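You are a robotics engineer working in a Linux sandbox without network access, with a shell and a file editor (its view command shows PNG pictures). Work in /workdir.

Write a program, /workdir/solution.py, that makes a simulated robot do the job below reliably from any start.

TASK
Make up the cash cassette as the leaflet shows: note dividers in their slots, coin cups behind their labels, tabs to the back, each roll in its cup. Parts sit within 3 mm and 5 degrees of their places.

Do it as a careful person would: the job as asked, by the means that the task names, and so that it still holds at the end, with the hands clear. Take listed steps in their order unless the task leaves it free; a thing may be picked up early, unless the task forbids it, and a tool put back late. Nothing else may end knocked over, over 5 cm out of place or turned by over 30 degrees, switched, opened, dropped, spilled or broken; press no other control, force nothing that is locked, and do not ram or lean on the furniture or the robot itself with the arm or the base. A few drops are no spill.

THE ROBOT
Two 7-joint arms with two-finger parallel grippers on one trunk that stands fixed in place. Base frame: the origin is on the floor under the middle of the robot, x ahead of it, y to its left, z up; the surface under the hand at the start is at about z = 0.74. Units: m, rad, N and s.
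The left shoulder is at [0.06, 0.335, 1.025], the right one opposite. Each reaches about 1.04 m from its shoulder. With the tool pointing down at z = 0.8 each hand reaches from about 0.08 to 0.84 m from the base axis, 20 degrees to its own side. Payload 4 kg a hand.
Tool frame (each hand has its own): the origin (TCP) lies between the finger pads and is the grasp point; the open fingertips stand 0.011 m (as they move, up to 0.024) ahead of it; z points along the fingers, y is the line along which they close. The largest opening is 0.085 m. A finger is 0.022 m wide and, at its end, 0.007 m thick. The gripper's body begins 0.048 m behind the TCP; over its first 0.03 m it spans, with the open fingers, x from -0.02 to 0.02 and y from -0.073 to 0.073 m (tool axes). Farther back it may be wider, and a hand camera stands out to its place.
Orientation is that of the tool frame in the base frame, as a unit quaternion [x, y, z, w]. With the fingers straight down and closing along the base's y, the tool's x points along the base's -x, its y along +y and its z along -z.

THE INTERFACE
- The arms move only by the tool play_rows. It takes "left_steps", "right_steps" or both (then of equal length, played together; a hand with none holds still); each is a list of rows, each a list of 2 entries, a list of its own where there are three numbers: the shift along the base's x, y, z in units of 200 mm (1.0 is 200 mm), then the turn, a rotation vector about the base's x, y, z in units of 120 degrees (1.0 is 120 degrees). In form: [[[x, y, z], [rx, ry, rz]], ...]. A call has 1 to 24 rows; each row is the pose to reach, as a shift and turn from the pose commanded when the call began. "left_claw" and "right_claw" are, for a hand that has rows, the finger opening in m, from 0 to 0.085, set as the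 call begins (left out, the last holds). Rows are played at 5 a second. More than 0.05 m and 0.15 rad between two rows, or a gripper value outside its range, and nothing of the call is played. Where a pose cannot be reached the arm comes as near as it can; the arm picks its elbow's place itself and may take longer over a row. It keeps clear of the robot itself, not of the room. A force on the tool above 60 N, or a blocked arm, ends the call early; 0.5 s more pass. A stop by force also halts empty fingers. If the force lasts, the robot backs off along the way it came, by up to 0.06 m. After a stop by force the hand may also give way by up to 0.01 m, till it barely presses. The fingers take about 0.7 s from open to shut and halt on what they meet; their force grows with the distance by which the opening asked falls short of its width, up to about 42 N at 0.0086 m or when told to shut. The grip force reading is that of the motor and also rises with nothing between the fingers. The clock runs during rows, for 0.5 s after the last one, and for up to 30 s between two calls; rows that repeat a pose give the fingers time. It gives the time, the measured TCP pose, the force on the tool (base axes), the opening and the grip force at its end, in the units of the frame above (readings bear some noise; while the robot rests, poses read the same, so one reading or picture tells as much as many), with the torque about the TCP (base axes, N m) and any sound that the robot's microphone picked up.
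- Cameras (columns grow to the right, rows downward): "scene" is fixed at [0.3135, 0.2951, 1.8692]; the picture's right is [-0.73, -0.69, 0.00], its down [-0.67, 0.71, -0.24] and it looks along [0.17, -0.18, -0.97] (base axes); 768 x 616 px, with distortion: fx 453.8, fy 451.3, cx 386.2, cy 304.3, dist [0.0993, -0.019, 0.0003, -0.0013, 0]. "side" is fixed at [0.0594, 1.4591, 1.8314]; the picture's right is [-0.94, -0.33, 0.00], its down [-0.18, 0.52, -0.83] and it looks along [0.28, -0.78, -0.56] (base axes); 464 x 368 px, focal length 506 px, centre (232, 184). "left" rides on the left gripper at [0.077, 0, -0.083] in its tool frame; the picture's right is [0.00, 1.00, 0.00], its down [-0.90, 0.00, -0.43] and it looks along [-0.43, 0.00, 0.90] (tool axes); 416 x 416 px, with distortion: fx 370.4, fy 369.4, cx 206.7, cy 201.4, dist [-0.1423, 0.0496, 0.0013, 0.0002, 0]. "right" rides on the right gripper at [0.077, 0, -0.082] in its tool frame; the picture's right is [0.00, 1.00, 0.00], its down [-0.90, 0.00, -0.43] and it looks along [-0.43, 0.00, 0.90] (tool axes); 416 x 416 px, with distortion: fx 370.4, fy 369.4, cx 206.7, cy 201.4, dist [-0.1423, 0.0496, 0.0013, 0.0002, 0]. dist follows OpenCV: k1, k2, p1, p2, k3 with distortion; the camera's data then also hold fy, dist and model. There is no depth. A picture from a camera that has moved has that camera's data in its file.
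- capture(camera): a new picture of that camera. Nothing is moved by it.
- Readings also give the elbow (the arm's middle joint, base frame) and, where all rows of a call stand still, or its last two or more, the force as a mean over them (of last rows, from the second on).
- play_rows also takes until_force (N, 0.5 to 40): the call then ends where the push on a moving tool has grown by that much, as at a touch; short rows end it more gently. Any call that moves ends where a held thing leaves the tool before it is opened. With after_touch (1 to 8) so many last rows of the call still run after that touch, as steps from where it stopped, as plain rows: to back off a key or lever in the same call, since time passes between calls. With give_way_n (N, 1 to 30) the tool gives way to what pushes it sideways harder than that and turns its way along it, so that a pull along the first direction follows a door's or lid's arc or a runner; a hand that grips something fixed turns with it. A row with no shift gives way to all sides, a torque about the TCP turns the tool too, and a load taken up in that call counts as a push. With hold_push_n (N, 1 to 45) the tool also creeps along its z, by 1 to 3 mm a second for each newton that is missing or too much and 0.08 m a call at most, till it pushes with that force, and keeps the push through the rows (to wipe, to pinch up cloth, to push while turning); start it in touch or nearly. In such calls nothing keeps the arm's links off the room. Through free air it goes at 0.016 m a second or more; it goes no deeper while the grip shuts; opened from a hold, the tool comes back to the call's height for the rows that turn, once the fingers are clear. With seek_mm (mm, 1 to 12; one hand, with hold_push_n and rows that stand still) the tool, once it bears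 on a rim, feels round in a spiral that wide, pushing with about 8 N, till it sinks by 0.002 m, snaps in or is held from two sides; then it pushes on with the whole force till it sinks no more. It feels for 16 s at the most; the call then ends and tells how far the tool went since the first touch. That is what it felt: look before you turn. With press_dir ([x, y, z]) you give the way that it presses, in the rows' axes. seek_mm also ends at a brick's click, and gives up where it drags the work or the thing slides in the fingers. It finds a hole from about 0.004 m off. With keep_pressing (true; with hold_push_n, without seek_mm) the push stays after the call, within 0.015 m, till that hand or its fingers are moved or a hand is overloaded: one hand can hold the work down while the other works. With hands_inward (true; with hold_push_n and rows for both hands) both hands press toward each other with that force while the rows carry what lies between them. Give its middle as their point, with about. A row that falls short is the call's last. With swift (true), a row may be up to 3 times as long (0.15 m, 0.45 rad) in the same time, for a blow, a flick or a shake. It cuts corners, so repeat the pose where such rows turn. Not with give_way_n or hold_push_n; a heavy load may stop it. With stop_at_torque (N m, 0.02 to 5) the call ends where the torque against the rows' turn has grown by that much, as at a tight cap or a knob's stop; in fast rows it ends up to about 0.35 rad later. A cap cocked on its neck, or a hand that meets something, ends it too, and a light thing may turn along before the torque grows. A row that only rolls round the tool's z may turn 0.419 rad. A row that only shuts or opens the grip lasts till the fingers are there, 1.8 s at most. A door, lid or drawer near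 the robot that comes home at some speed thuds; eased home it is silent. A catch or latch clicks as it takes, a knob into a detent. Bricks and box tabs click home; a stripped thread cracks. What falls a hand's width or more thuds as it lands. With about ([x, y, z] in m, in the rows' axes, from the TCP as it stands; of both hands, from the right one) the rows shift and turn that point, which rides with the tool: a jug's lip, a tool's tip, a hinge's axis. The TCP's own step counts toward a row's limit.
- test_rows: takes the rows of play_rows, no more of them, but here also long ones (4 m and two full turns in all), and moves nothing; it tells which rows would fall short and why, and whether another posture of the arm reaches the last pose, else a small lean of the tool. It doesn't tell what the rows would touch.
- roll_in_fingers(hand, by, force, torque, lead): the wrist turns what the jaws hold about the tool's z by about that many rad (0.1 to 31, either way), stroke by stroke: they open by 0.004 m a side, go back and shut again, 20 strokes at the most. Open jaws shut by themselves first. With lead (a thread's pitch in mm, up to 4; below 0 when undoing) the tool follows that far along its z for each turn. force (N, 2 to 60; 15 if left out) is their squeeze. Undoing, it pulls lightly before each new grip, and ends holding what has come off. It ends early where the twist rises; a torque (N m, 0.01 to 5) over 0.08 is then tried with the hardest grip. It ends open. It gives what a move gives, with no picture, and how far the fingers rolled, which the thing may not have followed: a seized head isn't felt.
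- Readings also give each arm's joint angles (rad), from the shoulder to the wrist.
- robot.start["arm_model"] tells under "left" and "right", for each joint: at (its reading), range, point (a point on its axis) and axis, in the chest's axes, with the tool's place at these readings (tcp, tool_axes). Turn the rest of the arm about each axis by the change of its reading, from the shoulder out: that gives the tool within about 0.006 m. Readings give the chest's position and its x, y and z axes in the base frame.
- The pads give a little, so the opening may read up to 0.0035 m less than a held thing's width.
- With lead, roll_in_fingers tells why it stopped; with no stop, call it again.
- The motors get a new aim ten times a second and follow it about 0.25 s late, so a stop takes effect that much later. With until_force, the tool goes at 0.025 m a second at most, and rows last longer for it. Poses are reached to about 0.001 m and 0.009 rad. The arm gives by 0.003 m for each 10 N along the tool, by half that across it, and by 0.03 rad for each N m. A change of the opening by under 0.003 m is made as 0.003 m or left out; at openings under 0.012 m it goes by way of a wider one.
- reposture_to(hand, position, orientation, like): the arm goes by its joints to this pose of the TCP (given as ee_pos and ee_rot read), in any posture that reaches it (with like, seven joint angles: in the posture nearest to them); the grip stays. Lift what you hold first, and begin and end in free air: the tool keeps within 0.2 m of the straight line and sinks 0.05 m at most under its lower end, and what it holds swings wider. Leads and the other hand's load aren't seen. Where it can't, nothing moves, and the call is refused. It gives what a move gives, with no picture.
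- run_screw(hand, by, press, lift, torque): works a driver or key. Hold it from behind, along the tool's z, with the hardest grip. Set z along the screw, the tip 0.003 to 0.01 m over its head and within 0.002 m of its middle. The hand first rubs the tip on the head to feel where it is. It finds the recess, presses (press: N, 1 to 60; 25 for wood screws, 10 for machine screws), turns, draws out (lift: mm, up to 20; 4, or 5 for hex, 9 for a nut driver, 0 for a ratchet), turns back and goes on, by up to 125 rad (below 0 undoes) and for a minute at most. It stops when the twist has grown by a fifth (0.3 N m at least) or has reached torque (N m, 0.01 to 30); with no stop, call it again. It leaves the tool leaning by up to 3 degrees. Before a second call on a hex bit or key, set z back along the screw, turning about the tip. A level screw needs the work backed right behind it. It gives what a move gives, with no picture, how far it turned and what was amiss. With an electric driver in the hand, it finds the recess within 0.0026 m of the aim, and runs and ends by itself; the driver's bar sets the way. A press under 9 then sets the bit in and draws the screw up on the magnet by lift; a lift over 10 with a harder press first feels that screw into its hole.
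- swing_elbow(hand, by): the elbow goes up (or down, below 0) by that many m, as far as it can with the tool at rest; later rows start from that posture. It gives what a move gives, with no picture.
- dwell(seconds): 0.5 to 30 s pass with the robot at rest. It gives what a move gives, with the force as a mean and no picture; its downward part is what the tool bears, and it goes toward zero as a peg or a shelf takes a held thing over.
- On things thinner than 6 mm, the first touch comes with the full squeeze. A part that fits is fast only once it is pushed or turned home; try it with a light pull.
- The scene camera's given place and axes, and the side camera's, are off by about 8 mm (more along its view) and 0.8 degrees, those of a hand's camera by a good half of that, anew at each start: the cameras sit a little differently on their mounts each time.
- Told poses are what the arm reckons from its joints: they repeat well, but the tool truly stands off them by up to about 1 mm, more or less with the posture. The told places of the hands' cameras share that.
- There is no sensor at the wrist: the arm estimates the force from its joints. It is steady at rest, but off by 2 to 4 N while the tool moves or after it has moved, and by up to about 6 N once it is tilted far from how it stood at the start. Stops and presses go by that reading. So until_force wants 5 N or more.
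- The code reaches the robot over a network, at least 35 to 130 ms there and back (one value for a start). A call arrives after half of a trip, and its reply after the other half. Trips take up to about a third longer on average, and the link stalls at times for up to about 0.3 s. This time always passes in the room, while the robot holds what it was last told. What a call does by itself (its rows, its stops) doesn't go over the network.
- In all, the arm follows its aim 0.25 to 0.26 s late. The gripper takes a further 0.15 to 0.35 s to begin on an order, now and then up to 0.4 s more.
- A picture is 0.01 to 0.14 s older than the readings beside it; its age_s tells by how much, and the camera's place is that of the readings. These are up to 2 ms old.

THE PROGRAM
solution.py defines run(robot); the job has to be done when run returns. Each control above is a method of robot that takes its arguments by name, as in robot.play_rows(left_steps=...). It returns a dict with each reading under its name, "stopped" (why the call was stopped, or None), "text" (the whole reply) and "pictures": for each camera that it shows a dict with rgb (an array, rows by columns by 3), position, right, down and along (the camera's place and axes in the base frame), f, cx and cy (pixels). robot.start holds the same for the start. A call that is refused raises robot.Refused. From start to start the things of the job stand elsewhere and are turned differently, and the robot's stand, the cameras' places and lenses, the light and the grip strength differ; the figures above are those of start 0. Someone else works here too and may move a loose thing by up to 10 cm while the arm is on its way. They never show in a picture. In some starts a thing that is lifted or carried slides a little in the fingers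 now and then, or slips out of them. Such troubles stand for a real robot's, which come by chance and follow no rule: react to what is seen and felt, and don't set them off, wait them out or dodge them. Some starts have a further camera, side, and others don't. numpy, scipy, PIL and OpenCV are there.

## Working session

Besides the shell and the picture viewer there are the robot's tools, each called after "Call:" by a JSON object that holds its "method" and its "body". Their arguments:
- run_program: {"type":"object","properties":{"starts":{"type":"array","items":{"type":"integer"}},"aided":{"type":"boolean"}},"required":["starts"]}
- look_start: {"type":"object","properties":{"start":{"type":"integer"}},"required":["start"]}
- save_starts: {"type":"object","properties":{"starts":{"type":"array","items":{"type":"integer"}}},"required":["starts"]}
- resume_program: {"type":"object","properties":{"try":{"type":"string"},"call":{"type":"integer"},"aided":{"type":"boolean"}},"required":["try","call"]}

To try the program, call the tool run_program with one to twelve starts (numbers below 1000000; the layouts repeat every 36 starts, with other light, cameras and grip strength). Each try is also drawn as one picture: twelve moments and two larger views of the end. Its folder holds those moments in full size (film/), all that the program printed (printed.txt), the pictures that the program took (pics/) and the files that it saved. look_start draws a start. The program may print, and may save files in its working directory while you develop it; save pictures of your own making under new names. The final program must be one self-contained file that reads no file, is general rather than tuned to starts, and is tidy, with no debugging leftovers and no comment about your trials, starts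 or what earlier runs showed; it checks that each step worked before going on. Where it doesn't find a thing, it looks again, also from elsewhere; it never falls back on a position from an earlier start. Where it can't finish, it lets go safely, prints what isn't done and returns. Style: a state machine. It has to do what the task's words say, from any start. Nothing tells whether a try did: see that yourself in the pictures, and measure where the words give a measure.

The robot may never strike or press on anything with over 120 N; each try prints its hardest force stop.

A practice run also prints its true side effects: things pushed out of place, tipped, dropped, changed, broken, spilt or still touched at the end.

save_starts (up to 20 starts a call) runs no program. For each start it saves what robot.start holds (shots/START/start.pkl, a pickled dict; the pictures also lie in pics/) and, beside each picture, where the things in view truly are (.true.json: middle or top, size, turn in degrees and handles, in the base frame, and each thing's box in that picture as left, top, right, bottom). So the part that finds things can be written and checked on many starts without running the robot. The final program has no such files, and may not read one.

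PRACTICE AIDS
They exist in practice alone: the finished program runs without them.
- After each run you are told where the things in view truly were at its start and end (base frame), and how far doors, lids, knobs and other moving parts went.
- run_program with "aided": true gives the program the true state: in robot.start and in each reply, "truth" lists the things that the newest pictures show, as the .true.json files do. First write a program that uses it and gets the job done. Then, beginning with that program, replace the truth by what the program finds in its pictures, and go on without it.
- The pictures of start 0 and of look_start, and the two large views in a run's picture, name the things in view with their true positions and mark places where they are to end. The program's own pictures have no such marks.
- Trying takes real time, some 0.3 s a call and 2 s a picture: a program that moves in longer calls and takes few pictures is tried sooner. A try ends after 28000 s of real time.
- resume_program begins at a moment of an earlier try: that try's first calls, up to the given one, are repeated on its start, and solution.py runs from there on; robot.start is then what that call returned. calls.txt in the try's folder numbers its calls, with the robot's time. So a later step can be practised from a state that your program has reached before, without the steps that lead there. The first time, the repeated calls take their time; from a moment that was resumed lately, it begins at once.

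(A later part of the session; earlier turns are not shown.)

```bash
cd /workdir && ls && wc -l src/* dev/* && cat src/10_geometry* src/20_shapes*
```

```text
dev
log.txt
pics
runs
shots
solution.py
src
start0
view
   122 src/10_geometry.py
   134 src/20_shapes.py
   294 src/30_vision.py
   149 src/40_arm.py
   119 src/50_things.py
   136 src/60_scene.py
   122 src/70_planning.py
   302 src/80_job.py
    23 dev/ba.py
    37 dev/base.py
     9 dev/build.sh
    40 dev/cal.pkl
    15 dev/cal.py
    40 dev/cal2.pkl
    17 dev/col.py
    28 dev/det.py
    41 dev/geo.py
    40 dev/geo2.py
    84 dev/hook.py
   682 dev/lay.pkl
    20 dev/lay.py
     3 dev/lg
    15 dev/lib.py
    13 dev/mont.py
    20 dev/orth2.py
    13 dev/ortho.py
    30 dev/reg.py
    27 dev/rv.py
    52 dev/sim.py
     9 dev/t.py
    32 dev/tri.py
  2668 total
import itertools
from dataclasses import dataclass
from enum import Enum, auto
from functools import cached_property

import cv2
import numpy as np
from scipy.optimize import least_squares, linear_sum_assignment
from scipy.spatial.transform import Rotation

MM = 0.001
DEG = np.pi / 180
TABLE = 0.74
UP = np.array([0.0, 0.0, 1.0])


# ---------------------------------------------------------------- poses (4 x 4 matrices)

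def frame(position=(0, 0, 0), axes=np.eye(3)):
    pose = np.eye(4)
    pose[:3, :3], pose[:3, 3] = axes, position
    return pose


def shift(x=0.0, y=0.0, z=0.0):
    return frame((x, y, z))


def turn(x=0.0, y=0.0, z=0.0):
    return frame(axes=Rotation.from_rotvec((x, y, z)).as_matrix())


def twist(six):
    """The pose made of a shift and a rotation vector."""
    return shift(*six[:3]) @ turn(*six[3:])


def untwist(pose):
    return np.r_[pose[:3, 3], Rotation.from_matrix(pose[:3, :3]).as_rotvec()]


def inverse(pose):
    return np.linalg.inv(pose)


def carry(pose, points):
    return np.asarray(points) @ pose[:3, :3].T + pose[:3, 3]


def heading(pose):
    return np.arctan2(pose[1, 0], pose[0, 0])


def wrap(angle, period=2 * np.pi):
    return (angle + period / 2) % period - period / 2


def unit(vectors):
    return vectors / np.maximum(np.linalg.norm(vectors, axis=-1, keepdims=True), 1e-12)


def apart(a, b):
    """Distance and angle between two poses."""
    six = untwist(inverse(a) @ b)
    return np.linalg.norm(six[:3]), np.linalg.norm(six[3:])


def box(x0, x1, y0, y1, z0, z1):
    """A box, given in mm, as its low and its high corner in m."""
    return np.sort(np.array([[x0, y0, z0], [x1, y1, z1]]) * MM, axis=0)


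def corners(solid):
    return np.array(list(itertools.product(*solid.T)))


def inside(points, boxes, margin=0.0):
    points = np.asarray(points)[:, None]
    return ((points > boxes[:, 0] - margin) & (points < boxes[:, 1] + margin)).all(2).any(1)


def hidden(points, eye, boxes, margin=0.0):
    """Which of the points have one of the boxes between them and the eye."""
    way = eye - points
    way = np.where(np.abs(way) < 1e-9, 1e-9, way)[:, None]
    low = (boxes[:, 0] - margin - points[:, None]) / way
    high = (boxes[:, 1] + margin - points[:, None]) / way
    enter = np.maximum(np.minimum(low, high).max(2), 0)
    leave = np.minimum(np.maximum(low, high).min(2), 1)
    return (enter < leave).any(1)


def raised(pose, height):
    return shift(z=height) @ pose


def lean(pose):
    """The rotation vector by which the pose's z leans from the upright."""
    return unit(np.cross(UP, pose[:3, 2])) * np.arccos(np.clip(pose[2, 2], -1, 1))


def levelled(pose):
    return frame(pose[:3, 3]) @ turn(*-lean(pose)) @ frame(axes=pose[:3, :3])


class Bulk:
    """Sets of boxes, each set at its pose."""

    def __init__(self, parts):
        self.middles = np.vstack([carry(pose, boxes.mean(1)) for boxes, pose in parts])
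        self.halves = np.vstack([np.ptp(boxes, axis=1) / 2 for boxes, _ in parts])
        self.axes = np.vstack([np.tile(pose[:3, :3].T, (len(boxes), 1, 1)) for boxes, pose in parts])

    def room(self, boxes, pose, sweep=np.zeros(3), enough=10 * MM):
        """The least gap to the boxes as they move from the pose by the sweep; below 0 they collide."""
        axes, halves = pose[:3, :3].T, np.ptp(boxes, axis=1) / 2
        between = self.middles[:, None] - carry(pose, boxes.mean(1)) - sweep / 2
        crossed = np.cross(self.axes[:, :, None], axes).reshape(-1, 9, 3)
        normals = np.concatenate([self.axes, np.broadcast_to(axes, self.axes.shape), unit(crossed + 1e-9)], 1)
        reach = (np.abs(normals @ self.axes.transpose(0, 2, 1)) @ self.halves[:, :, None]
                 + np.abs(normals @ axes.T) @ halves.T + np.abs(normals @ sweep)[:, :, None] / 2)
        return min((np.abs(normals @ between.transpose(0, 2, 1)) - reach).max(1).min(), enough)


# ---------------------------------------------------------------- the shapes of the things

@dataclass
class Edges:
    """Points on edges, the way each edge runs and, where known, the way to its brighter side."""
    points: np.ndarray
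    along: np.ndarray
    brighter: np.ndarray

    def __getitem__(self, keep):
        return Edges(self.points[keep], self.along[keep], self.brighter[keep])


def dotted(start, end, spacing, trim=1.5 * MM):
    length = np.linalg.norm(end - start)
    trim = min(trim, length / 4)
    count = max(int(np.ceil((length - 2 * trim) / spacing)), min(int(length / MM), 4))
    at = trim + (np.arange(count) + 0.5) / count * (length - 2 * trim)
    return start + np.outer(at / length, end - start)


def lattice(solid, counts):
    axes = [np.linspace(low, high, count + 2)[1:-1] for low, high, count in zip(*solid, counts)]
    return np.array(list(itertools.product(*axes)))


class Solid:
    """A thing made of boxes, with bright rectangles printed on its top faces."""

    def __init__(self, boxes, prints=(), spacing=4 * MM, trim=1.5 * MM, lying_edges_only=False):
        self.boxes = np.array(boxes)
        self.bounds = np.array([self.boxes[:, 0].min(0), self.boxes[:, 1].max(0)])
        rows = []
        for solid in self.boxes:
            for start, end, first, second in self._box_edges(solid):
                if lying_edges_only and not second[2]:
                    continue
                for point in dotted(start, end, spacing, trim):
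                    beside = [point + (first - second) * 2e-4, point + (second - first) * 2e-4]
                    if not inside(beside, self.boxes).any():
                        rows.append((point, unit(end - start), first, second, np.zeros(3)))
        for patch in prints:
            for start, end, first, second in self._box_edges(patch):
                if second[2] > 0:
                    rows += [(point, unit(end - start), UP, UP, -first)
                             for point in dotted(start, end, 3.5 * MM)]
        self.points, self.along, self.first, self.second, self.ink = np.swapaxes(rows, 0, 1)
        self.core = lattice(self.bounds, (7, 3, 1))
        self.core[:, 2] = np.median(self.boxes[:, :, 2].mean(1))

    @staticmethod
    def _box_edges(solid):
        for (a, b), i, j in itertools.product(((0, 1), (0, 2), (1, 2)), (0, 1), (0, 1)):
            ends = solid.copy()
            ends[:, a], ends[:, b] = solid[i, a], solid[j, b]
            yield ends[0], ends[1], np.eye(3)[a] * (2 * i - 1), np.eye(3)[b] * (2 * j - 1)

    def edges(self, eye, up):
        """The edges that show from the eye; of two faces, the one turned upward is the brighter."""
        sight = unit(eye - self.points)
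        first, second = (self.first * sight).sum(1), (self.second * sight).sum(1)
        crease = (np.minimum(first, second) > 0.02) & ~self.ink.any(1)
        lit = (self.first - self.second) @ up
        toward = (self.first - self.second) * np.sign(lit)[:, None]
        shows = (np.maximum(first, second) > 0) & ~(crease & (np.abs(lit) < 0.3))
        shows &= ~hidden(self.points + (self.first + self.second) * 1e-4, eye, self.boxes)
        return Edges(self.points, self.along, np.where(crease[:, None], toward, self.ink))[shows]


INSET=2.3
class Cylinder:
    """A roll, lying along its own x."""

    def __init__(self, diameter, length):
        self.radius, self.length = diameter * MM / 2, length * MM
        self.bounds = np.outer([-1, 1], [self.length / 2, self.radius, self.radius])
        self.boxes = self.bounds[None]
        self.core = lattice(self.bounds * [1.15, 1, 1], (7, 3, 1))

    @staticmethod
    def _spokes(angles):
        return np.c_[np.zeros(len(angles)), np.cos(angles), np.sin(angles)]

    def edges(self, eye, up):
        """Its outline from the eye, and that of the coin that shows in the wrapper's end."""
        axis = np.array([1.0, 0.0, 0.0])
        end = axis * self.length / 2
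        facing = np.arctan2(eye[2], eye[1])
        half = np.arccos(min(self.radius / np.hypot(eye[1], eye[2]), 1))
        points, along = [], []
        for side in (-1, 1):
            flank = self.radius * self._spokes([facing + side * half])[0]
            points.append(dotted(flank - end, flank + end, 3 * MM))
            along.append(np.tile(axis, (len(points[-1]), 1)))
            middle = facing + np.pi * (side * eye[0] > self.length / 2)
            spokes = self._spokes(middle + np.arcsin(np.linspace(-0.8, 0.8, 11)))
            points.append(side * end + spokes * (self.radius - 0.6 * MM))
            along.append(np.cross(axis, spokes))
            if unit(eye - side * end)[0] * side > 0.2:
                spokes = self._spokes(np.arange(16) * np.pi / 8)
                points.append(side * end + spokes * (self.radius - INSET * MM))
                along.append(np.cross(axis, spokes))
        points = np.vstack(points)
        return Edges(points, np.vstack(along), np.zeros_like(points))


# The cassette's x runs from its middle to its back, its y to its left; z = 0 is the table.
BAY_SIDES = (3.5 - np.arange(8)) * 44
RIB_SIDES = (4 - np.arange(9)) * 44
SLOT_SIDES = (88, 0, -88)
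BAY_MIDDLE, SLOT_MIDDLE = -70.3, 67.15
FLOOR, LEDGE, WALL = 7, 22.7, 34.2
LABELS = [box(-147, -130.8, y - 19.15, y + 19.15, LEDGE, LEDGE) for y in BAY_SIDES]
COMB = [(-177.3, -91.75), (-84.25, -3.75), (3.75, 84.25), (91.75, 177.3)]
CASSETTE = Solid(
    [box(-149, -129, -180.1, 180.1, 0, LEDGE), box(-129, 145.3, -177.3, 177.3, 0, FLOOR),
     box(-129, 148.7, -180.1, -177.3, 0, WALL), box(-129, 148.7, 177.3, 180.1, 0, WALL),
     box(-13.6, -10.9, -177.3, 177.3, FLOOR, WALL), box(145.3, 148.7, -177.3, 177.3, 0, WALL)]
    + [box(x0, x1, y0, y1, FLOOR, WALL) for x0, x1 in ((-10.9, -5.9), (139.7, 145.3)) for y0, y1 in COMB],
    prints=LABELS, spacing=5 * MM, lying_edges_only=True)
RIBS = Solid([box(-127, -13.6, y - 1.4, y + 1.4, FLOOR, 22) for y in RIB_SIDES], spacing=20 * MM)

# A cup's x points to its tab.
RIM, TAB = 30, 54
CUP = Solid([box(-55, 55, -20, -17.3, 0, RIM), box(-55, 55, 17.3, 20, 0, RIM),
             box(-55, -52.4, -17.3, 17.3, 0, RIM), box(52.4, 55, -17.3, 17.3, 0, TAB),
             box(-52.4, 52.4, -17.3, 17.3, 0, 3)], spacing=3 * MM)
DIVIDER = Solid([box(-77.4, 77.4, -1.45, 1.45, -24, 24)], spacing=3 * MM, trim=4 * MM)
RACK = Solid([box(-50, 50, y0, y1, 0, 18.4) for y0, y1 in ((-48, -34), (-30, -2), (2, 30), (34, 48))])
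RACK_SLOTS = [shift(0, y * MM, 29 * MM) for y in (-32, 0, 32)]
ROLLS = [Cylinder(*size) for size in ((16.7, 84), (19.2, 84), (21.7, 84), (20.2, 77.7),
                                      (22.7, 86.1), (24.7, 95.7), (23.7, 58.8), (26.2, 55.5))]
```

```bash
cd /workdir && cat src/30_vision*
```

```text
# ---------------------------------------------------------------- pictures and model fitting

def tip_reach(opening):
    """How far the fingertips stand ahead of the TCP: the fingers swing on links."""
    link = 0.0571
    return 0.024 - link + np.sqrt(link ** 2 - (opening / 2 - 0.0063) ** 2)


def finger_boxes(opening):
    tip, half = tip_reach(opening) / MM, opening / 2 / MM
    return np.array([solid for s in (-1, 1) for solid in (
        box(-11, 11, s * half, s * (half + 7.5), tip - 38, tip),
        box(-14, 14, s * half, s * (half + 22), tip - 70, tip - 36))])


class Mount:
    """How a camera truly sits, as a correction to its told pose, and what it makes of white."""

    def __init__(self):
        self.error = np.eye(4)
        self.white = np.ones(3, np.float32)


class View:
    def __init__(self, picture, mount, tool=None, opening=None):
        self.told = frame(picture["position"], Rotation.from_matrix(
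            np.c_[picture["right"], picture["down"], picture["along"]]).as_matrix())
        self.mount, self.tool, self.opening = mount, tool, opening
        self.focal = np.array([picture["f"], picture.get("fy", picture["f"])])
        self.centre = np.array([picture["cx"], picture["cy"]])
        self.lens = np.asarray(picture.get("dist", np.zeros(5)))
        self.rgb = cv2.GaussianBlur(np.asarray(picture["rgb"], np.float32) / 255, (0, 0), 0.7)
        self.size = np.array(self.rgb.shape[1::-1])

    @property
    def pose(self):
        return self.told @ self.mount.error

    def project(self, points):
        local = carry(inverse(self.pose), points)
        depth = np.maximum(local[..., 2], 1e-3)
        x, y = local[..., 0] / depth, local[..., 1] / depth
        k1, k2, p1, p2, k3 = self.lens
        r = np.minimum(x * x + y * y, 2.0)
        gain = 1 + r * (k1 + r * (k2 + r * k3))
        bent = np.stack([x * gain + 2 * p1 * x * y + p2 * (r + 2 * x * x),
                         y * gain + 2 * p2 * x * y + p1 * (r + 2 * y * y)], -1)
        return bent * self.focal + self.centre

    def ground(self, pixel, height):
        """The point at that height which shows at the pixel."""
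        bent = (np.asarray(pixel, float) - self.centre) / self.focal
        ray = self.pose[:3, :3] @ np.r_[cv2.undistortPoints(bent[None, None], np.eye(3), self.lens)[0, 0], 1]
        return self.pose[:3, 3] + ray * (height - self.pose[2, 3]) / min(ray[2], -0.2)

    @cached_property
    def hsv(self):
        """Hue, saturation and brightness, free of the cast and with the table's brightness near 1."""
        return cv2.cvtColor(cv2.GaussianBlur(self.rgb, (0, 0), 1) / self.mount.white, cv2.COLOR_RGB2HSV)

    @cached_property
    def edge_maps(self):
        """For each of 12 directions, how clear an edge lies across it near each pixel."""
        right, down = (cv2.Sobel(self.rgb, cv2.CV_32F, *order) / 8 for order in ((1, 0), (0, 1)))
        power = (right ** 2 + down ** 2).mean(2)
        maps = []
        for angle in np.arange(12) * np.pi / 12:
            part = ((right * np.cos(angle) + down * np.sin(angle)) ** 2).mean(2)
            level = (part / (part + 0.018 ** 2) * (part / (power + 1e-9)) ** 4).astype(np.float32)
            maps.append(cv2.GaussianBlur(cv2.dilate(level, np.ones((3, 3))), (0, 0), 1.3))
        return np.array(maps)

    def colours(self, pixels):
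        grid = np.clip(pixels, -10, 3000).astype(np.float32).reshape(len(pixels), -1, 2)
        found = cv2.remap(self.rgb, grid, None, cv2.INTER_LINEAR, borderMode=cv2.BORDER_REPLICATE)
        return found.reshape(*pixels.shape[:-1], 3)

    def shows(self, points, others=()):
        """Which points lie in the picture, behind neither a finger nor one of the others."""
        pixels = self.project(points)
        seen = ((pixels > 4) & (pixels < self.size - 5)).all(1)
        covers = [(shape.boxes, pose, 0.8 * MM) for shape, pose in others]
        if self.tool is not None:
            covers.append((finger_boxes(self.opening), self.tool, 2 * MM))
        for boxes, pose, margin in covers:
            back = inverse(pose)
            seen[seen] = ~hidden(carry(back, points[seen]), carry(back, self.pose[:3, 3]), boxes, margin)
        return seen


class Trace:
    """A shape's edges laid into a view, and how strong an edge the picture has beside each."""
    STEP = 0.5

    def __init__(self, view, shape, pose, reach, others=()):
        edges = shape.edges(carry(inverse(pose), view.pose[:3, 3]), pose[2, :3])
        whole = max(len(edges.points), 1)
        edges = edges[view.shows(carry(pose, edges.points), others)]
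        spots = carry(pose, edges.points)
        pixels = view.project(spots)
        moves = np.stack([(view.project(spots + axis * 1e-5) - pixels) / 1e-5 for axis in pose[:3, :3].T], 2)
        run = np.einsum("nij,nj->ni", moves, edges.along)
        keep = np.linalg.norm(run, axis=1) > 0.12 * np.linalg.norm(moves, axis=(1, 2))
        edges, moves, run, self.pixels = edges[keep], moves[keep], unit(run[keep]), pixels[keep]
        self.view, self.edges, self.share = view, edges, len(self.pixels) / whole
        self.normals = run[:, ::-1] * [1, -1]
        across = np.einsum("ni,nij->nj", self.normals, moves)
        self.slopes = np.c_[across, np.cross(edges.points, across)]
        away = np.outer(1 / carry(inverse(view.pose), spots[keep])[:, 2], view.pose[:3, 2] @ pose[:3, :3])
        self.recession = np.c_[away, np.cross(edges.points, away)]
        self.offsets = np.arange(-np.ceil(reach), np.ceil(reach) + 0.1, self.STEP)
        self.strength = np.zeros((0, len(self.offsets)))
        if len(self.pixels):
            self.strength = self._strength(run, np.sign((across * edges.brighter).sum(1)))

    def _strength(self, run, sign):
        steps = np.r_[self.offsets[0] - self.STEP, self.offsets, self.offsets[-1] + self.STEP]
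        line = self.pixels[:, None] + steps[:, None] * self.normals[:, None]
        colours = sum(self.view.colours(line + k * run[:, None]) for k in (-1.5, 0, 1.5)) / 3
        change = colours[:, 2:] - colours[:, :-2]
        return np.sqrt((change ** 2).mean(2)) * (change.sum(2) * sign[:, None] >= 0)

    def _peaks(self):
        """From 0 to 1, how clear the edge is at each offset (but the outermost) where there is one."""
        before, here, after = self.strength[:, :-2], self.strength[:, 1:-1], self.strength[:, 2:]
        return np.where((here > before) & (here >= after) & (here > 0.009), here / (here + 0.025), 0)

    def votes(self, twists, blur):
        """How well the edges would sit after each of these small changes of the pose."""
        if not len(self.pixels):
            return np.zeros(len(twists))
        level = cv2.dilate(self._peaks().astype(np.float32), np.ones((1, 2 * int(blur / self.STEP) + 1)))
        level = cv2.GaussianBlur(level, (0, 1), blur / self.STEP)
        moves = self.slopes @ twists.T / (1 + self.recession @ twists.T)
        index = np.rint((moves - self.offsets[1]) / self.STEP).astype(np.intp)
        return np.take_along_axis(level, np.clip(index, 0, level.shape[1] - 1), 1).sum(0)

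    def matches(self):
        """For each point the offset in pixels to the nearest clear edge, and a weight."""
        peaks = self._peaks()
        best = (peaks * np.exp(-(self.offsets[1:-1] / self.offsets[-1]) ** 2 * 1.5)).argmax(1)
        rows = np.arange(len(peaks))
        a, b, c = (self.strength[rows, best + k] for k in range(3))
        fine = np.clip(0.5 * (c - a) / np.maximum(2 * b - a - c, 1e-9), -1, 1)
        return self.offsets[best + 1] + fine * self.STEP, peaks[rows, best]


@dataclass
class Fit:
    pose: np.ndarray
    quality: float = 0.0   # the share of the edges in view that agree with the pictures
    clarity: float = 0.0   # the same, with faint edges counting less
    share: float = 0.0     # the share of the edges that is in view


FLAT = np.array([10 * MM, 10 * MM, 0, 0, 0, 10 * DEG])
FREE = np.array([10 * MM, 10 * MM, 10 * MM, 10 * DEG, 10 * DEG, 10 * DEG])


def search(views, shape, pose, span, others=(), count=1, budget=8000):
    """The best distinct poses on a grid that spans so much, along and about the shape's own axes."""
    slopes = np.vstack([Trace(view, shape, pose, 1, others).slopes for view in views])
    if len(slopes) < 8:
        return [pose]
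    sweep = np.percentile(np.abs(slopes), 90, axis=0) * span
    pitch = 1.0
    while np.prod(2 * np.ceil(sweep / pitch) + 1) > budget:
        pitch *= 1.1
    axes = [np.linspace(-s, s, 2 * int(np.ceil(w / pitch)) + 1) for s, w in zip(span, sweep)]
    twists = np.stack(np.meshgrid(*axes), -1).reshape(-1, 6)
    reach = min((np.abs(slopes) @ span).max() + 3, 120)
    votes = sum(Trace(view, shape, pose, reach, others).votes(twists, 0.45 * pitch) for view in views)
    found = []
    for _ in range(count):
        best = twists[votes.argmax()]
        found.append(pose @ twist(best))
        votes[(np.abs(twists - best) <= 0.3 * span).all(1)] = 0
    return found


def refine(views, shape, pose, slack, others=(), reaches=(4, 3, 2, 2)):
    """Draw the shape's edges onto those in the pictures; slack tells how freely the pose may move."""
    start = pose
    for reach in reaches:
        traces = [Trace(view, shape, pose, reach, others) for view in views]
        slopes = np.vstack([trace.slopes for trace in traces])
        if len(slopes) < 8:
            return Fit(pose)
        leeway = np.maximum(np.linalg.norm(slopes[:, :3], axis=1) * 0.35 * MM, 1)
        slopes = slopes * slack
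        gaps, weights = np.hstack([trace.matches() for trace in traces])
        gone = untwist(inverse(start) @ pose) / np.maximum(slack, 1e-9) * (slack > 0)
        step = np.zeros(6)
        for width in (reach, reach / 2, reach / 4, reach / 4):
            trust = weights / (1 + ((gaps - slopes @ step) / width / leeway) ** 2)
            step = np.linalg.solve(slopes.T @ (slopes * trust[:, None]) + 4 * np.eye(6),
                                   slopes.T @ (gaps * trust) - 4 * gone)
        pose = pose @ twist(step * slack)
    miss = np.abs(gaps - slopes @ step) / leeway
    return Fit(pose, np.mean((weights > 0) & (miss < 1)), np.mean(weights * np.exp(-miss ** 2 / 2)),
               max(trace.share for trace in traces))


def locate(views, shape, pose, span, others=(), slack=None, guesses=1):
    """The best fit within the span; of two that are nearly as good, the one nearer to the pose."""
    slack = span if slack is None else slack
    starts = [search(views, shape, guess, span * 0.3, others)[0]
              for guess in search(views, shape, pose, span, others, guesses)]
    fits = [refine(views, shape, start, slack, others) for start in starts]
    if guesses > 1:
        fits.append(refine(views, shape, pose, slack / 4, others))
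    return max(fits, key=lambda fit: fit.clarity * (
        1 - 0.06 * np.linalg.norm(untwist(inverse(pose) @ fit.pose)[span > 0] / span[span > 0])))


def calibrate(views, poses):
    """Solve for the camera's mount and the cassette's pose from views of it from several sides."""
    mount, first = views[0].mount, poses[0]
    values = np.r_[untwist(mount.error), first[:2, 3], heading(first)]

    def place(values):
        return shift(*values[6:8], TABLE) @ turn(z=values[8])

    def misses(values):
        mount.error = twist(values[:6])
        rows = [values[:6] / [0.004, 0.004, 0.006, 0.008, 0.008, 0.008]]
        for trace, (gaps, weights) in found:
            pixels = trace.view.project(carry(place(values), trace.edges.points))
            rows.append((((pixels - trace.pixels) * trace.normals).sum(1) - gaps) * weights)
        return np.concatenate(rows)

    traces = [Trace(view, CASSETTE, pose, 2) for view, pose in zip(views, poses)]
    found = [(trace, trace.matches()) for trace in traces]
    values = least_squares(misses, values, loss="soft_l1", x_scale=0.01).x
    mount.error = twist(values[:6])
    return place(values)


@dataclass(frozen=True)
class Colour:
    """Ranges of hue (degrees), saturation and brightness."""
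    hue: tuple = (0, 360)
    vivid: tuple = (0.33, 1.0)
    shade: tuple = (0.15, 2.0)

    def likeness(self, hsv):
        ranges = np.array([self.hue, self.vivid, self.shade], np.float32)
        beyond = np.abs(wrap(hsv - ranges.mean(1), 360)) - np.ptp(ranges, axis=1) / 2
        return np.exp(-((np.maximum(beyond, 0) / (5, 0.08, 0.08)) ** 2).sum(-1))

    def share(self, view, points):
        """How much of what shows of these points has the colour."""
        columns, rows = np.rint(view.project(points[view.shows(points)])).astype(int).T
        return self.likeness(view.hsv[rows, columns]).mean() if len(rows) else 0.0


def candidates(view, shape, colour, stances, count, turns, known=(), tile=60):
    """Rough poses beside the known things at which the shape might show, in one of the stances."""
    tint = colour.likeness(view.hsv).astype(np.float32)
    for other, pose in known:
        outline = view.project(carry(pose, np.vstack([corners(solid) for solid in other.boxes])))
        cv2.fillConvexPoly(tint, cv2.convexHull(np.clip(outline, -3000, 3000).astype(np.int32)), 0)
    layers = np.pad(np.concatenate([view.edge_maps, tint[None]]), ((0, 0), (1, 1), (1, 1)))
    found = []
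    for top, left in itertools.product(range(0, view.size[1], tile), range(0, view.size[0], tile)):
        rows, columns = np.nonzero(cv2.blur(tint[top:top + tile, left:left + tile], (9, 9))[::3, ::3] > 0.25)
        if not len(rows):
            continue
        pixels = np.c_[columns * 3 + left, rows * 3 + top]
        for stance, angle in itertools.product(stances, np.arange(turns) * 10 * DEG):
            pose = turn(z=angle) @ stance
            middle = carry(pose, shape.core).mean(0)
            anchor = view.ground(pixels.mean(0), middle[2])
            posed = shift(*(anchor - middle)) @ pose
            edges = shape.edges(carry(inverse(posed), view.pose[:3, 3]), posed[2, :3])
            edges = edges[::max(len(edges.points) // 50, 1)]
            marks = view.project(carry(posed, np.vstack([edges.points, shape.core])))
            n = len(edges.points)
            run = view.project(carry(posed, edges.points + edges.along * MM)) - marks[:n]
            layer = np.r_[np.rint(np.arctan2(run[:, 0], -run[:, 1]) * 12 / np.pi) % 12, [12] * len(shape.core)]
            at = np.clip(pixels[:, None] + np.rint(marks - view.project(anchor)).astype(int) + 1, 0, view.size + 1)
            values = layers[layer.astype(int), at[..., 1], at[..., 0]]
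            scores = values[:, :n].mean(1) * (0.3 + values[:, n:].mean(1))
            found.append((scores.max(), pixels[scores.argmax()], pose, middle))
    chosen = []
    for _, pixel, pose, middle in sorted(found, key=lambda entry: -entry[0]):
        pose = shift(*(view.ground(pixel, middle[2]) - middle)) @ pose
        if all(np.any(np.array(apart(pose, other)) > (12 * MM, 25 * DEG)) for other in chosen):
            chosen.append(pose)
        if len(chosen) == count:
            break
    return chosen
```

```bash
cd /workdir && cat src/40_arm* src/50_things*
```

```text
# ---------------------------------------------------------------- the arms

DOWN = np.diag([1.0, -1.0, -1.0, 1.0])  # fingers down, the camera on the far side
SHOULDER = np.array([0.06, 0.33, 1.025])
UPPER_ARM, FOREARM, WRIST_TO_TCP = 0.4208, 0.3143, 0.3095
JOINT_LIMITS = np.array([2.9, 2.1, 2.9, 2.42, 2.9, 1.95, 2.7])
FULL_STRETCH = 0.722
ELBOW_OUT = 35 * DEG
WIDE = 0.085
FAST, STEADY, SLOW, CREEP = 0.045, 0.025, 0.006, 0.002  # m per row
TOUCH = 8.0


def hand_boxes(opening):
    """Fingers, knuckles, body, camera and wrist, in the tool's frame."""
    knuckle = 33 + opening / 2 / MM
    return np.vstack([finger_boxes(opening), [
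        box(-20, 20, -knuckle, knuckle, -95, -48), box(-40, 40, -45, 45, -140, -76),
        box(-65, 0, -25, 25, -145, -90), box(40, 102, -22, 22, -118, -74),
        box(-48, 80, -48, 48, -360, -140)]])


def attitude(spin=0.0, pitch=0.0):
    """The hand turned about the upright, its fingers pitched toward the side of its camera."""
    return turn(z=spin) @ DOWN @ turn(y=pitch)


class Arm:
    def __init__(self, robot, name, readings):
        self.robot, self.name, self.readings = robot, name, readings
        self.side = 1 if name == "left" else -1
        self.mount = Mount()
        self.camera = inverse(self.pose) @ self.look().told
        self.rest = shift(0.36, 0.58 * self.side, 1.08) @ DOWN

    def read(self, what):
        return np.asarray(self.readings[f"{self.name}_{what}"], float)

    @property
    def pose(self):
        return frame(self.read("ee_pos"), Rotation.from_quat(self.read("ee_rot")).as_matrix())

    @property
    def opening(self):
        return float(self.read("gripper_width"))

    def look(self):
        picture = self.robot.capture(camera=self.name)["pictures"][self.name]
        return View(picture, self.mount, self.pose, self.opening)

    def wrist(self, pose):
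        """The wrist as seen from the shoulder; the right arm is the left one's mirror image."""
        return carry(pose, (0, 0, -WRIST_TO_TCP)) * (1, self.side, 1) - SHOULDER

    def posture(self, pose):
        """The joint angles that reach the pose with the elbow up and out, or None."""
        wrist = self.wrist(pose)
        stretch = np.linalg.norm(wrist)
        if not 0.2 < stretch < FULL_STRETCH:
            return None
        way = wrist / stretch
        out = unit(np.cross(UP, way))
        ahead = (UPPER_ARM ** 2 - FOREARM ** 2 + stretch ** 2) / (2 * stretch)
        elbow = way * ahead + np.sqrt(UPPER_ARM ** 2 - ahead ** 2) * (
            np.cross(way, out) * np.cos(ELBOW_OUT) + out * np.sin(ELBOW_OUT))
        joints, link = [], Rotation.identity()
        for bone in (elbow, wrist - elbow):
            x, y, z = link.inv().apply(unit(bone))
            joints += [np.arctan2(y, x), np.arccos(z)]
            link = link * Rotation.from_euler("ZY", joints[-2:])
        mirror = np.diag([1, self.side, 1])
        axes = link.as_matrix().T @ mirror @ pose[:3, :3] @ mirror
        joints += [np.arctan2(axes[1, 2], axes[0, 2]), np.arccos(np.clip(axes[2, 2], -1, 1)),
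                   np.arctan2(-axes[2, 1], axes[2, 0])]
        joints[0] *= -1
        return np.array(joints) if np.all(np.abs(joints) < JOINT_LIMITS) else None

    def strain(self, pose):
        """0 for a pose that is reached with ease, about 1 for an awkward one, endless beyond reach."""
        joints = self.posture(pose)
        if joints is None:
            return np.inf
        stretch = np.linalg.norm(self.wrist(pose))
        return np.maximum([(stretch - 0.69) / 0.03, (0.36 - stretch) / 0.06, abs(joints[4]) - 1.2,
                           (0.6 - joints[5]) / 0.3, (abs(joints[6]) - 1.5) / 1.2], 0).sum()

    def viewpoint(self, target, distance, spin, pitch):
        """The tool's pose at which the camera looks at the target from that far."""
        axes = attitude(spin, pitch)
        return shift(*(target - carry(axes @ self.camera, (0, 0, distance)))) @ axes

    def _play(self, poses, start, claw=None, **options):
        rows = [[((pose[:3, 3] - start[:3, 3]) / 0.2).tolist(),
                 (untwist(pose @ inverse(start))[3:] / (120 * DEG)).tolist()] for pose in poses]
        options[f"{self.name}_steps"] = rows
        if claw is not None:
            options[f"{self.name}_claw"] = float(claw)
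        reply = self.robot.play_rows(**options)
        self.readings.update(reply)
        return not reply["stopped"]

    def _leg(self, start, goal, pace):
        """Eased rows from start to goal; the hand spins the way round that its last joint allows."""
        leans = [lean(pose @ DOWN) for pose in (start, goal)]
        spins = [heading(levelled(pose @ DOWN)) for pose in (start, goal)]
        now, then = self.posture(start), self.posture(goal)
        rough = 0 if now is None or then is None else self.side * (now[6] - then[6])
        first = np.r_[start[:3, 3], leans[0][:2], spins[0]]
        change = np.r_[goal[:3, 3], leans[1][:2], spins[1]] - first
        change[5] = rough + wrap(change[5] - rough)
        rows = max(np.linalg.norm(change[:3]) / pace, np.linalg.norm(change[3:]) / min(0.125, 6 * pace))
        count = int(np.ceil(rows)) + 2
        speeds = np.minimum(np.minimum(np.arange(count), np.arange(count)[::-1]) + 1, 3)
        return [shift(*v[:3]) @ turn(*v[3:5]) @ attitude(v[5])
                for v in first + np.outer(np.cumsum(speeds) / speeds.sum(), change)]

    def move(self, *goals, pace=FAST, **options):
        """Go through the goals and come to rest; False where the arm was stopped or fell short."""
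        start, poses = self.pose, []
        for before, goal in zip((start,) + goals, goals):
            if np.any(np.array(apart(before, goal)) > (0.1 * MM, 0.05 * DEG)):
                poses += self._leg(before, goal, pace)
        poses.append(goals[-1])
        for chunk in np.array_split(poses, np.ceil(len(poses) / 24)):
            if not self._play(chunk, start, **options):
                return False
            start = chunk[-1]
            if np.any(np.array(apart(self.pose, start)) > (8 * MM, 3 * DEG)):
                return False
        return True

    def feel(self, *goals, pace=SLOW, force=TOUCH):
        """Move, but stop at a touch; True where the way was free."""
        return self.move(*goals, pace=pace, until_force=force)

    def set_fingers(self, opening):
        self._play([self.pose] * 2, self.pose, claw=opening)

    def straighten(self, pose):
        """Go to a pose in free air by the joints, so as to arrive in the usual posture."""
        self.readings.update(self.robot.reposture_to(
            hand=self.name, position=pose[:3, 3].tolist(), like=self.posture(pose).tolist(),
            orientation=Rotation.from_matrix(pose[:3, :3]).as_quat().tolist()))

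    def is_twisted(self):
        usual = self.posture(self.pose)
        return usual is None or np.abs(self.read("joint angles") - usual)[[1, 3, 4, 5, 6]].max() > 0.5


# ---------------------------------------------------------------- the things and how to hold them

COINS = ("1 ct", "2 ct", "5 ct", "10 ct", "20 ct", "50 ct", "1 euro", "2 euro")
HUES = ((-10, 9), (200, 232), (15, 36), (105, 150), (42, 68), (262, 305))  # from 5 ct upward
NEUTRAL = (0.0, 0.2)
DARK = Colour(vivid=NEUTRAL, shade=(0.0, 0.6))
CUP_COLOURS = [Colour(vivid=NEUTRAL, shade=(0.72, 2.0)), Colour(vivid=NEUTRAL, shade=(0.28, 0.62)),
               *map(Colour, HUES)]
ROLL_COLOURS = [Colour(vivid=NEUTRAL, shade=(0.95, 2.0)), Colour(vivid=NEUTRAL, shade=(0.5, 0.95)),
                *map(Colour, HUES[:2]), Colour((20, 48), (0.42, 1.0), (0.9, 2.0)), *map(Colour, HUES[3:])]
AHEAD, LEFT = np.eye(3)[:2]
HALF_TURN = turn(z=np.pi)
PITCHES = (0, 8, -8, 16, -16, 24, -24, 32, -32, 40, -40)


@dataclass
class Grasp:
    pose: np.ndarray  # of the tool, in the frame of the thing
    width: float
    opening: float
    cost: float


def pinches(tip, closing, width, opening, cost=0.0, approach=-UP, pitches=PITCHES):
    """Grasps that close along a line, with the fingers' foremost corner as deep as the tip (all in mm)."""
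    for across, pitch in itertools.product((closing, -closing), pitches):
        middle = (np.array(tip) - approach * 11 * abs(np.sin(pitch * DEG))) * MM
        pose = frame(middle, np.c_[np.cross(across, approach), across, approach]) @ turn(y=pitch * DEG)
        yield Grasp(pose @ shift(z=-tip_reach(width * MM)), width * MM, opening * MM,
                    cost + (abs(pitch) + max(-pitch, 0) / 2) / 30)


class Thing:
    """A part that has a seat in the cassette."""
    hand = "right"
    turns = 18      # steps of 10 degrees until it looks the same again
    drop = 0.0      # from how high above its seat it may be let go
    sure = 0.7      # the share of its edges that has to agree with a picture

    def __init__(self, name, shape, colour, seat):
        self.name, self.shape, self.colour, self.seat = name, shape, colour, seat
        self.pose, self.missing, self.seated, self.tries = None, True, False, 0

    def twins(self, pose):
        """The poses that are as good as this one."""
        return [pose, pose @ HALF_TURN]

    def rivals(self, pose):
        """The poses that a picture may pass off as this one."""
        return [pose]

    def fit(self, views, pose, span, others, slack=None):
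        fits = [locate(views, self.shape, rival, span, others, slack) for rival in self.rivals(pose)]
        return max(fits, key=lambda fit: fit.quality + 0.015 * (fit is fits[0]))

    def tint(self, view, pose):
        return self.colour.share(view, carry(pose, self.shape.core))

    def foot(self, pose):
        return carry(pose, corners(self.shape.bounds))[:, 2].min()

    def off_seat(self):
        return min((apart(seat, self.pose) for seat in self.twins(self.seat)), key=lambda off: off[1])


class Divider(Thing):
    sure = 0.6

    def __init__(self, name, seat):
        super().__init__(f"{name} note divider", DIVIDER, Colour(vivid=NEUTRAL, shade=(0.55, 2.0)), seat)
        self.stances = [turn(x=np.pi / 2)]

    def grasps(self):
        for x in (0, 15, -15, 30, -30):
            yield from pinches((x, 0, -4), LEFT, 3, 18, abs(x) / 40)


class Cup(Thing):
    hand = "left"
    turns = 36
    drop = 12 * MM

    def __init__(self, coin, seat):
        super().__init__(f"{COINS[coin]} cup", CUP, CUP_COLOURS[coin], seat)
        self.stances = [np.eye(4)]

    def twins(self, pose):
        return [pose]

    def rivals(self, pose):
        return [pose, pose @ HALF_TURN]

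    def grasps(self):
        for x, y in itertools.product((0, 20, -20), (18.7, -18.7)):
            yield from pinches((x, y, RIM - 10.5), LEFT, 2.5, 13, abs(x) / 50)
        yield from pinches((53.7, 0, TAB - 20), AHEAD, 2.5, 13, 1.0)
        yield from pinches((-53.7, 0, RIM - 10), AHEAD, 2.5, 13, 2.0)


class Roll(Thing):
    drop = 32 * MM

    def __init__(self, coin, cup):
        shape = ROLLS[coin]
        super().__init__(f"{COINS[coin]} roll", shape, ROLL_COLOURS[coin],
                         cup.seat @ shift(z=3 * MM + shape.radius))
        self.cup, self.stances = cup, [np.eye(4)]

    def fit(self, views, pose, span, others, slack=None):
        no_rolling = np.array([1, 1, 1, 0, 1, 1])
        return super().fit(views, pose, span * no_rolling, others, (span if slack is None else slack) * no_rolling)

    def grasps(self):
        diameter = 2 * self.shape.radius / MM
        for pitch in PITCHES:
            depth = min(4.5 + abs(pitch) / 8, diameter / 2 - 2.5)
            yield from pinches((0, 0, -depth), LEFT, diameter, diameter + 9, pitches=[pitch])
```

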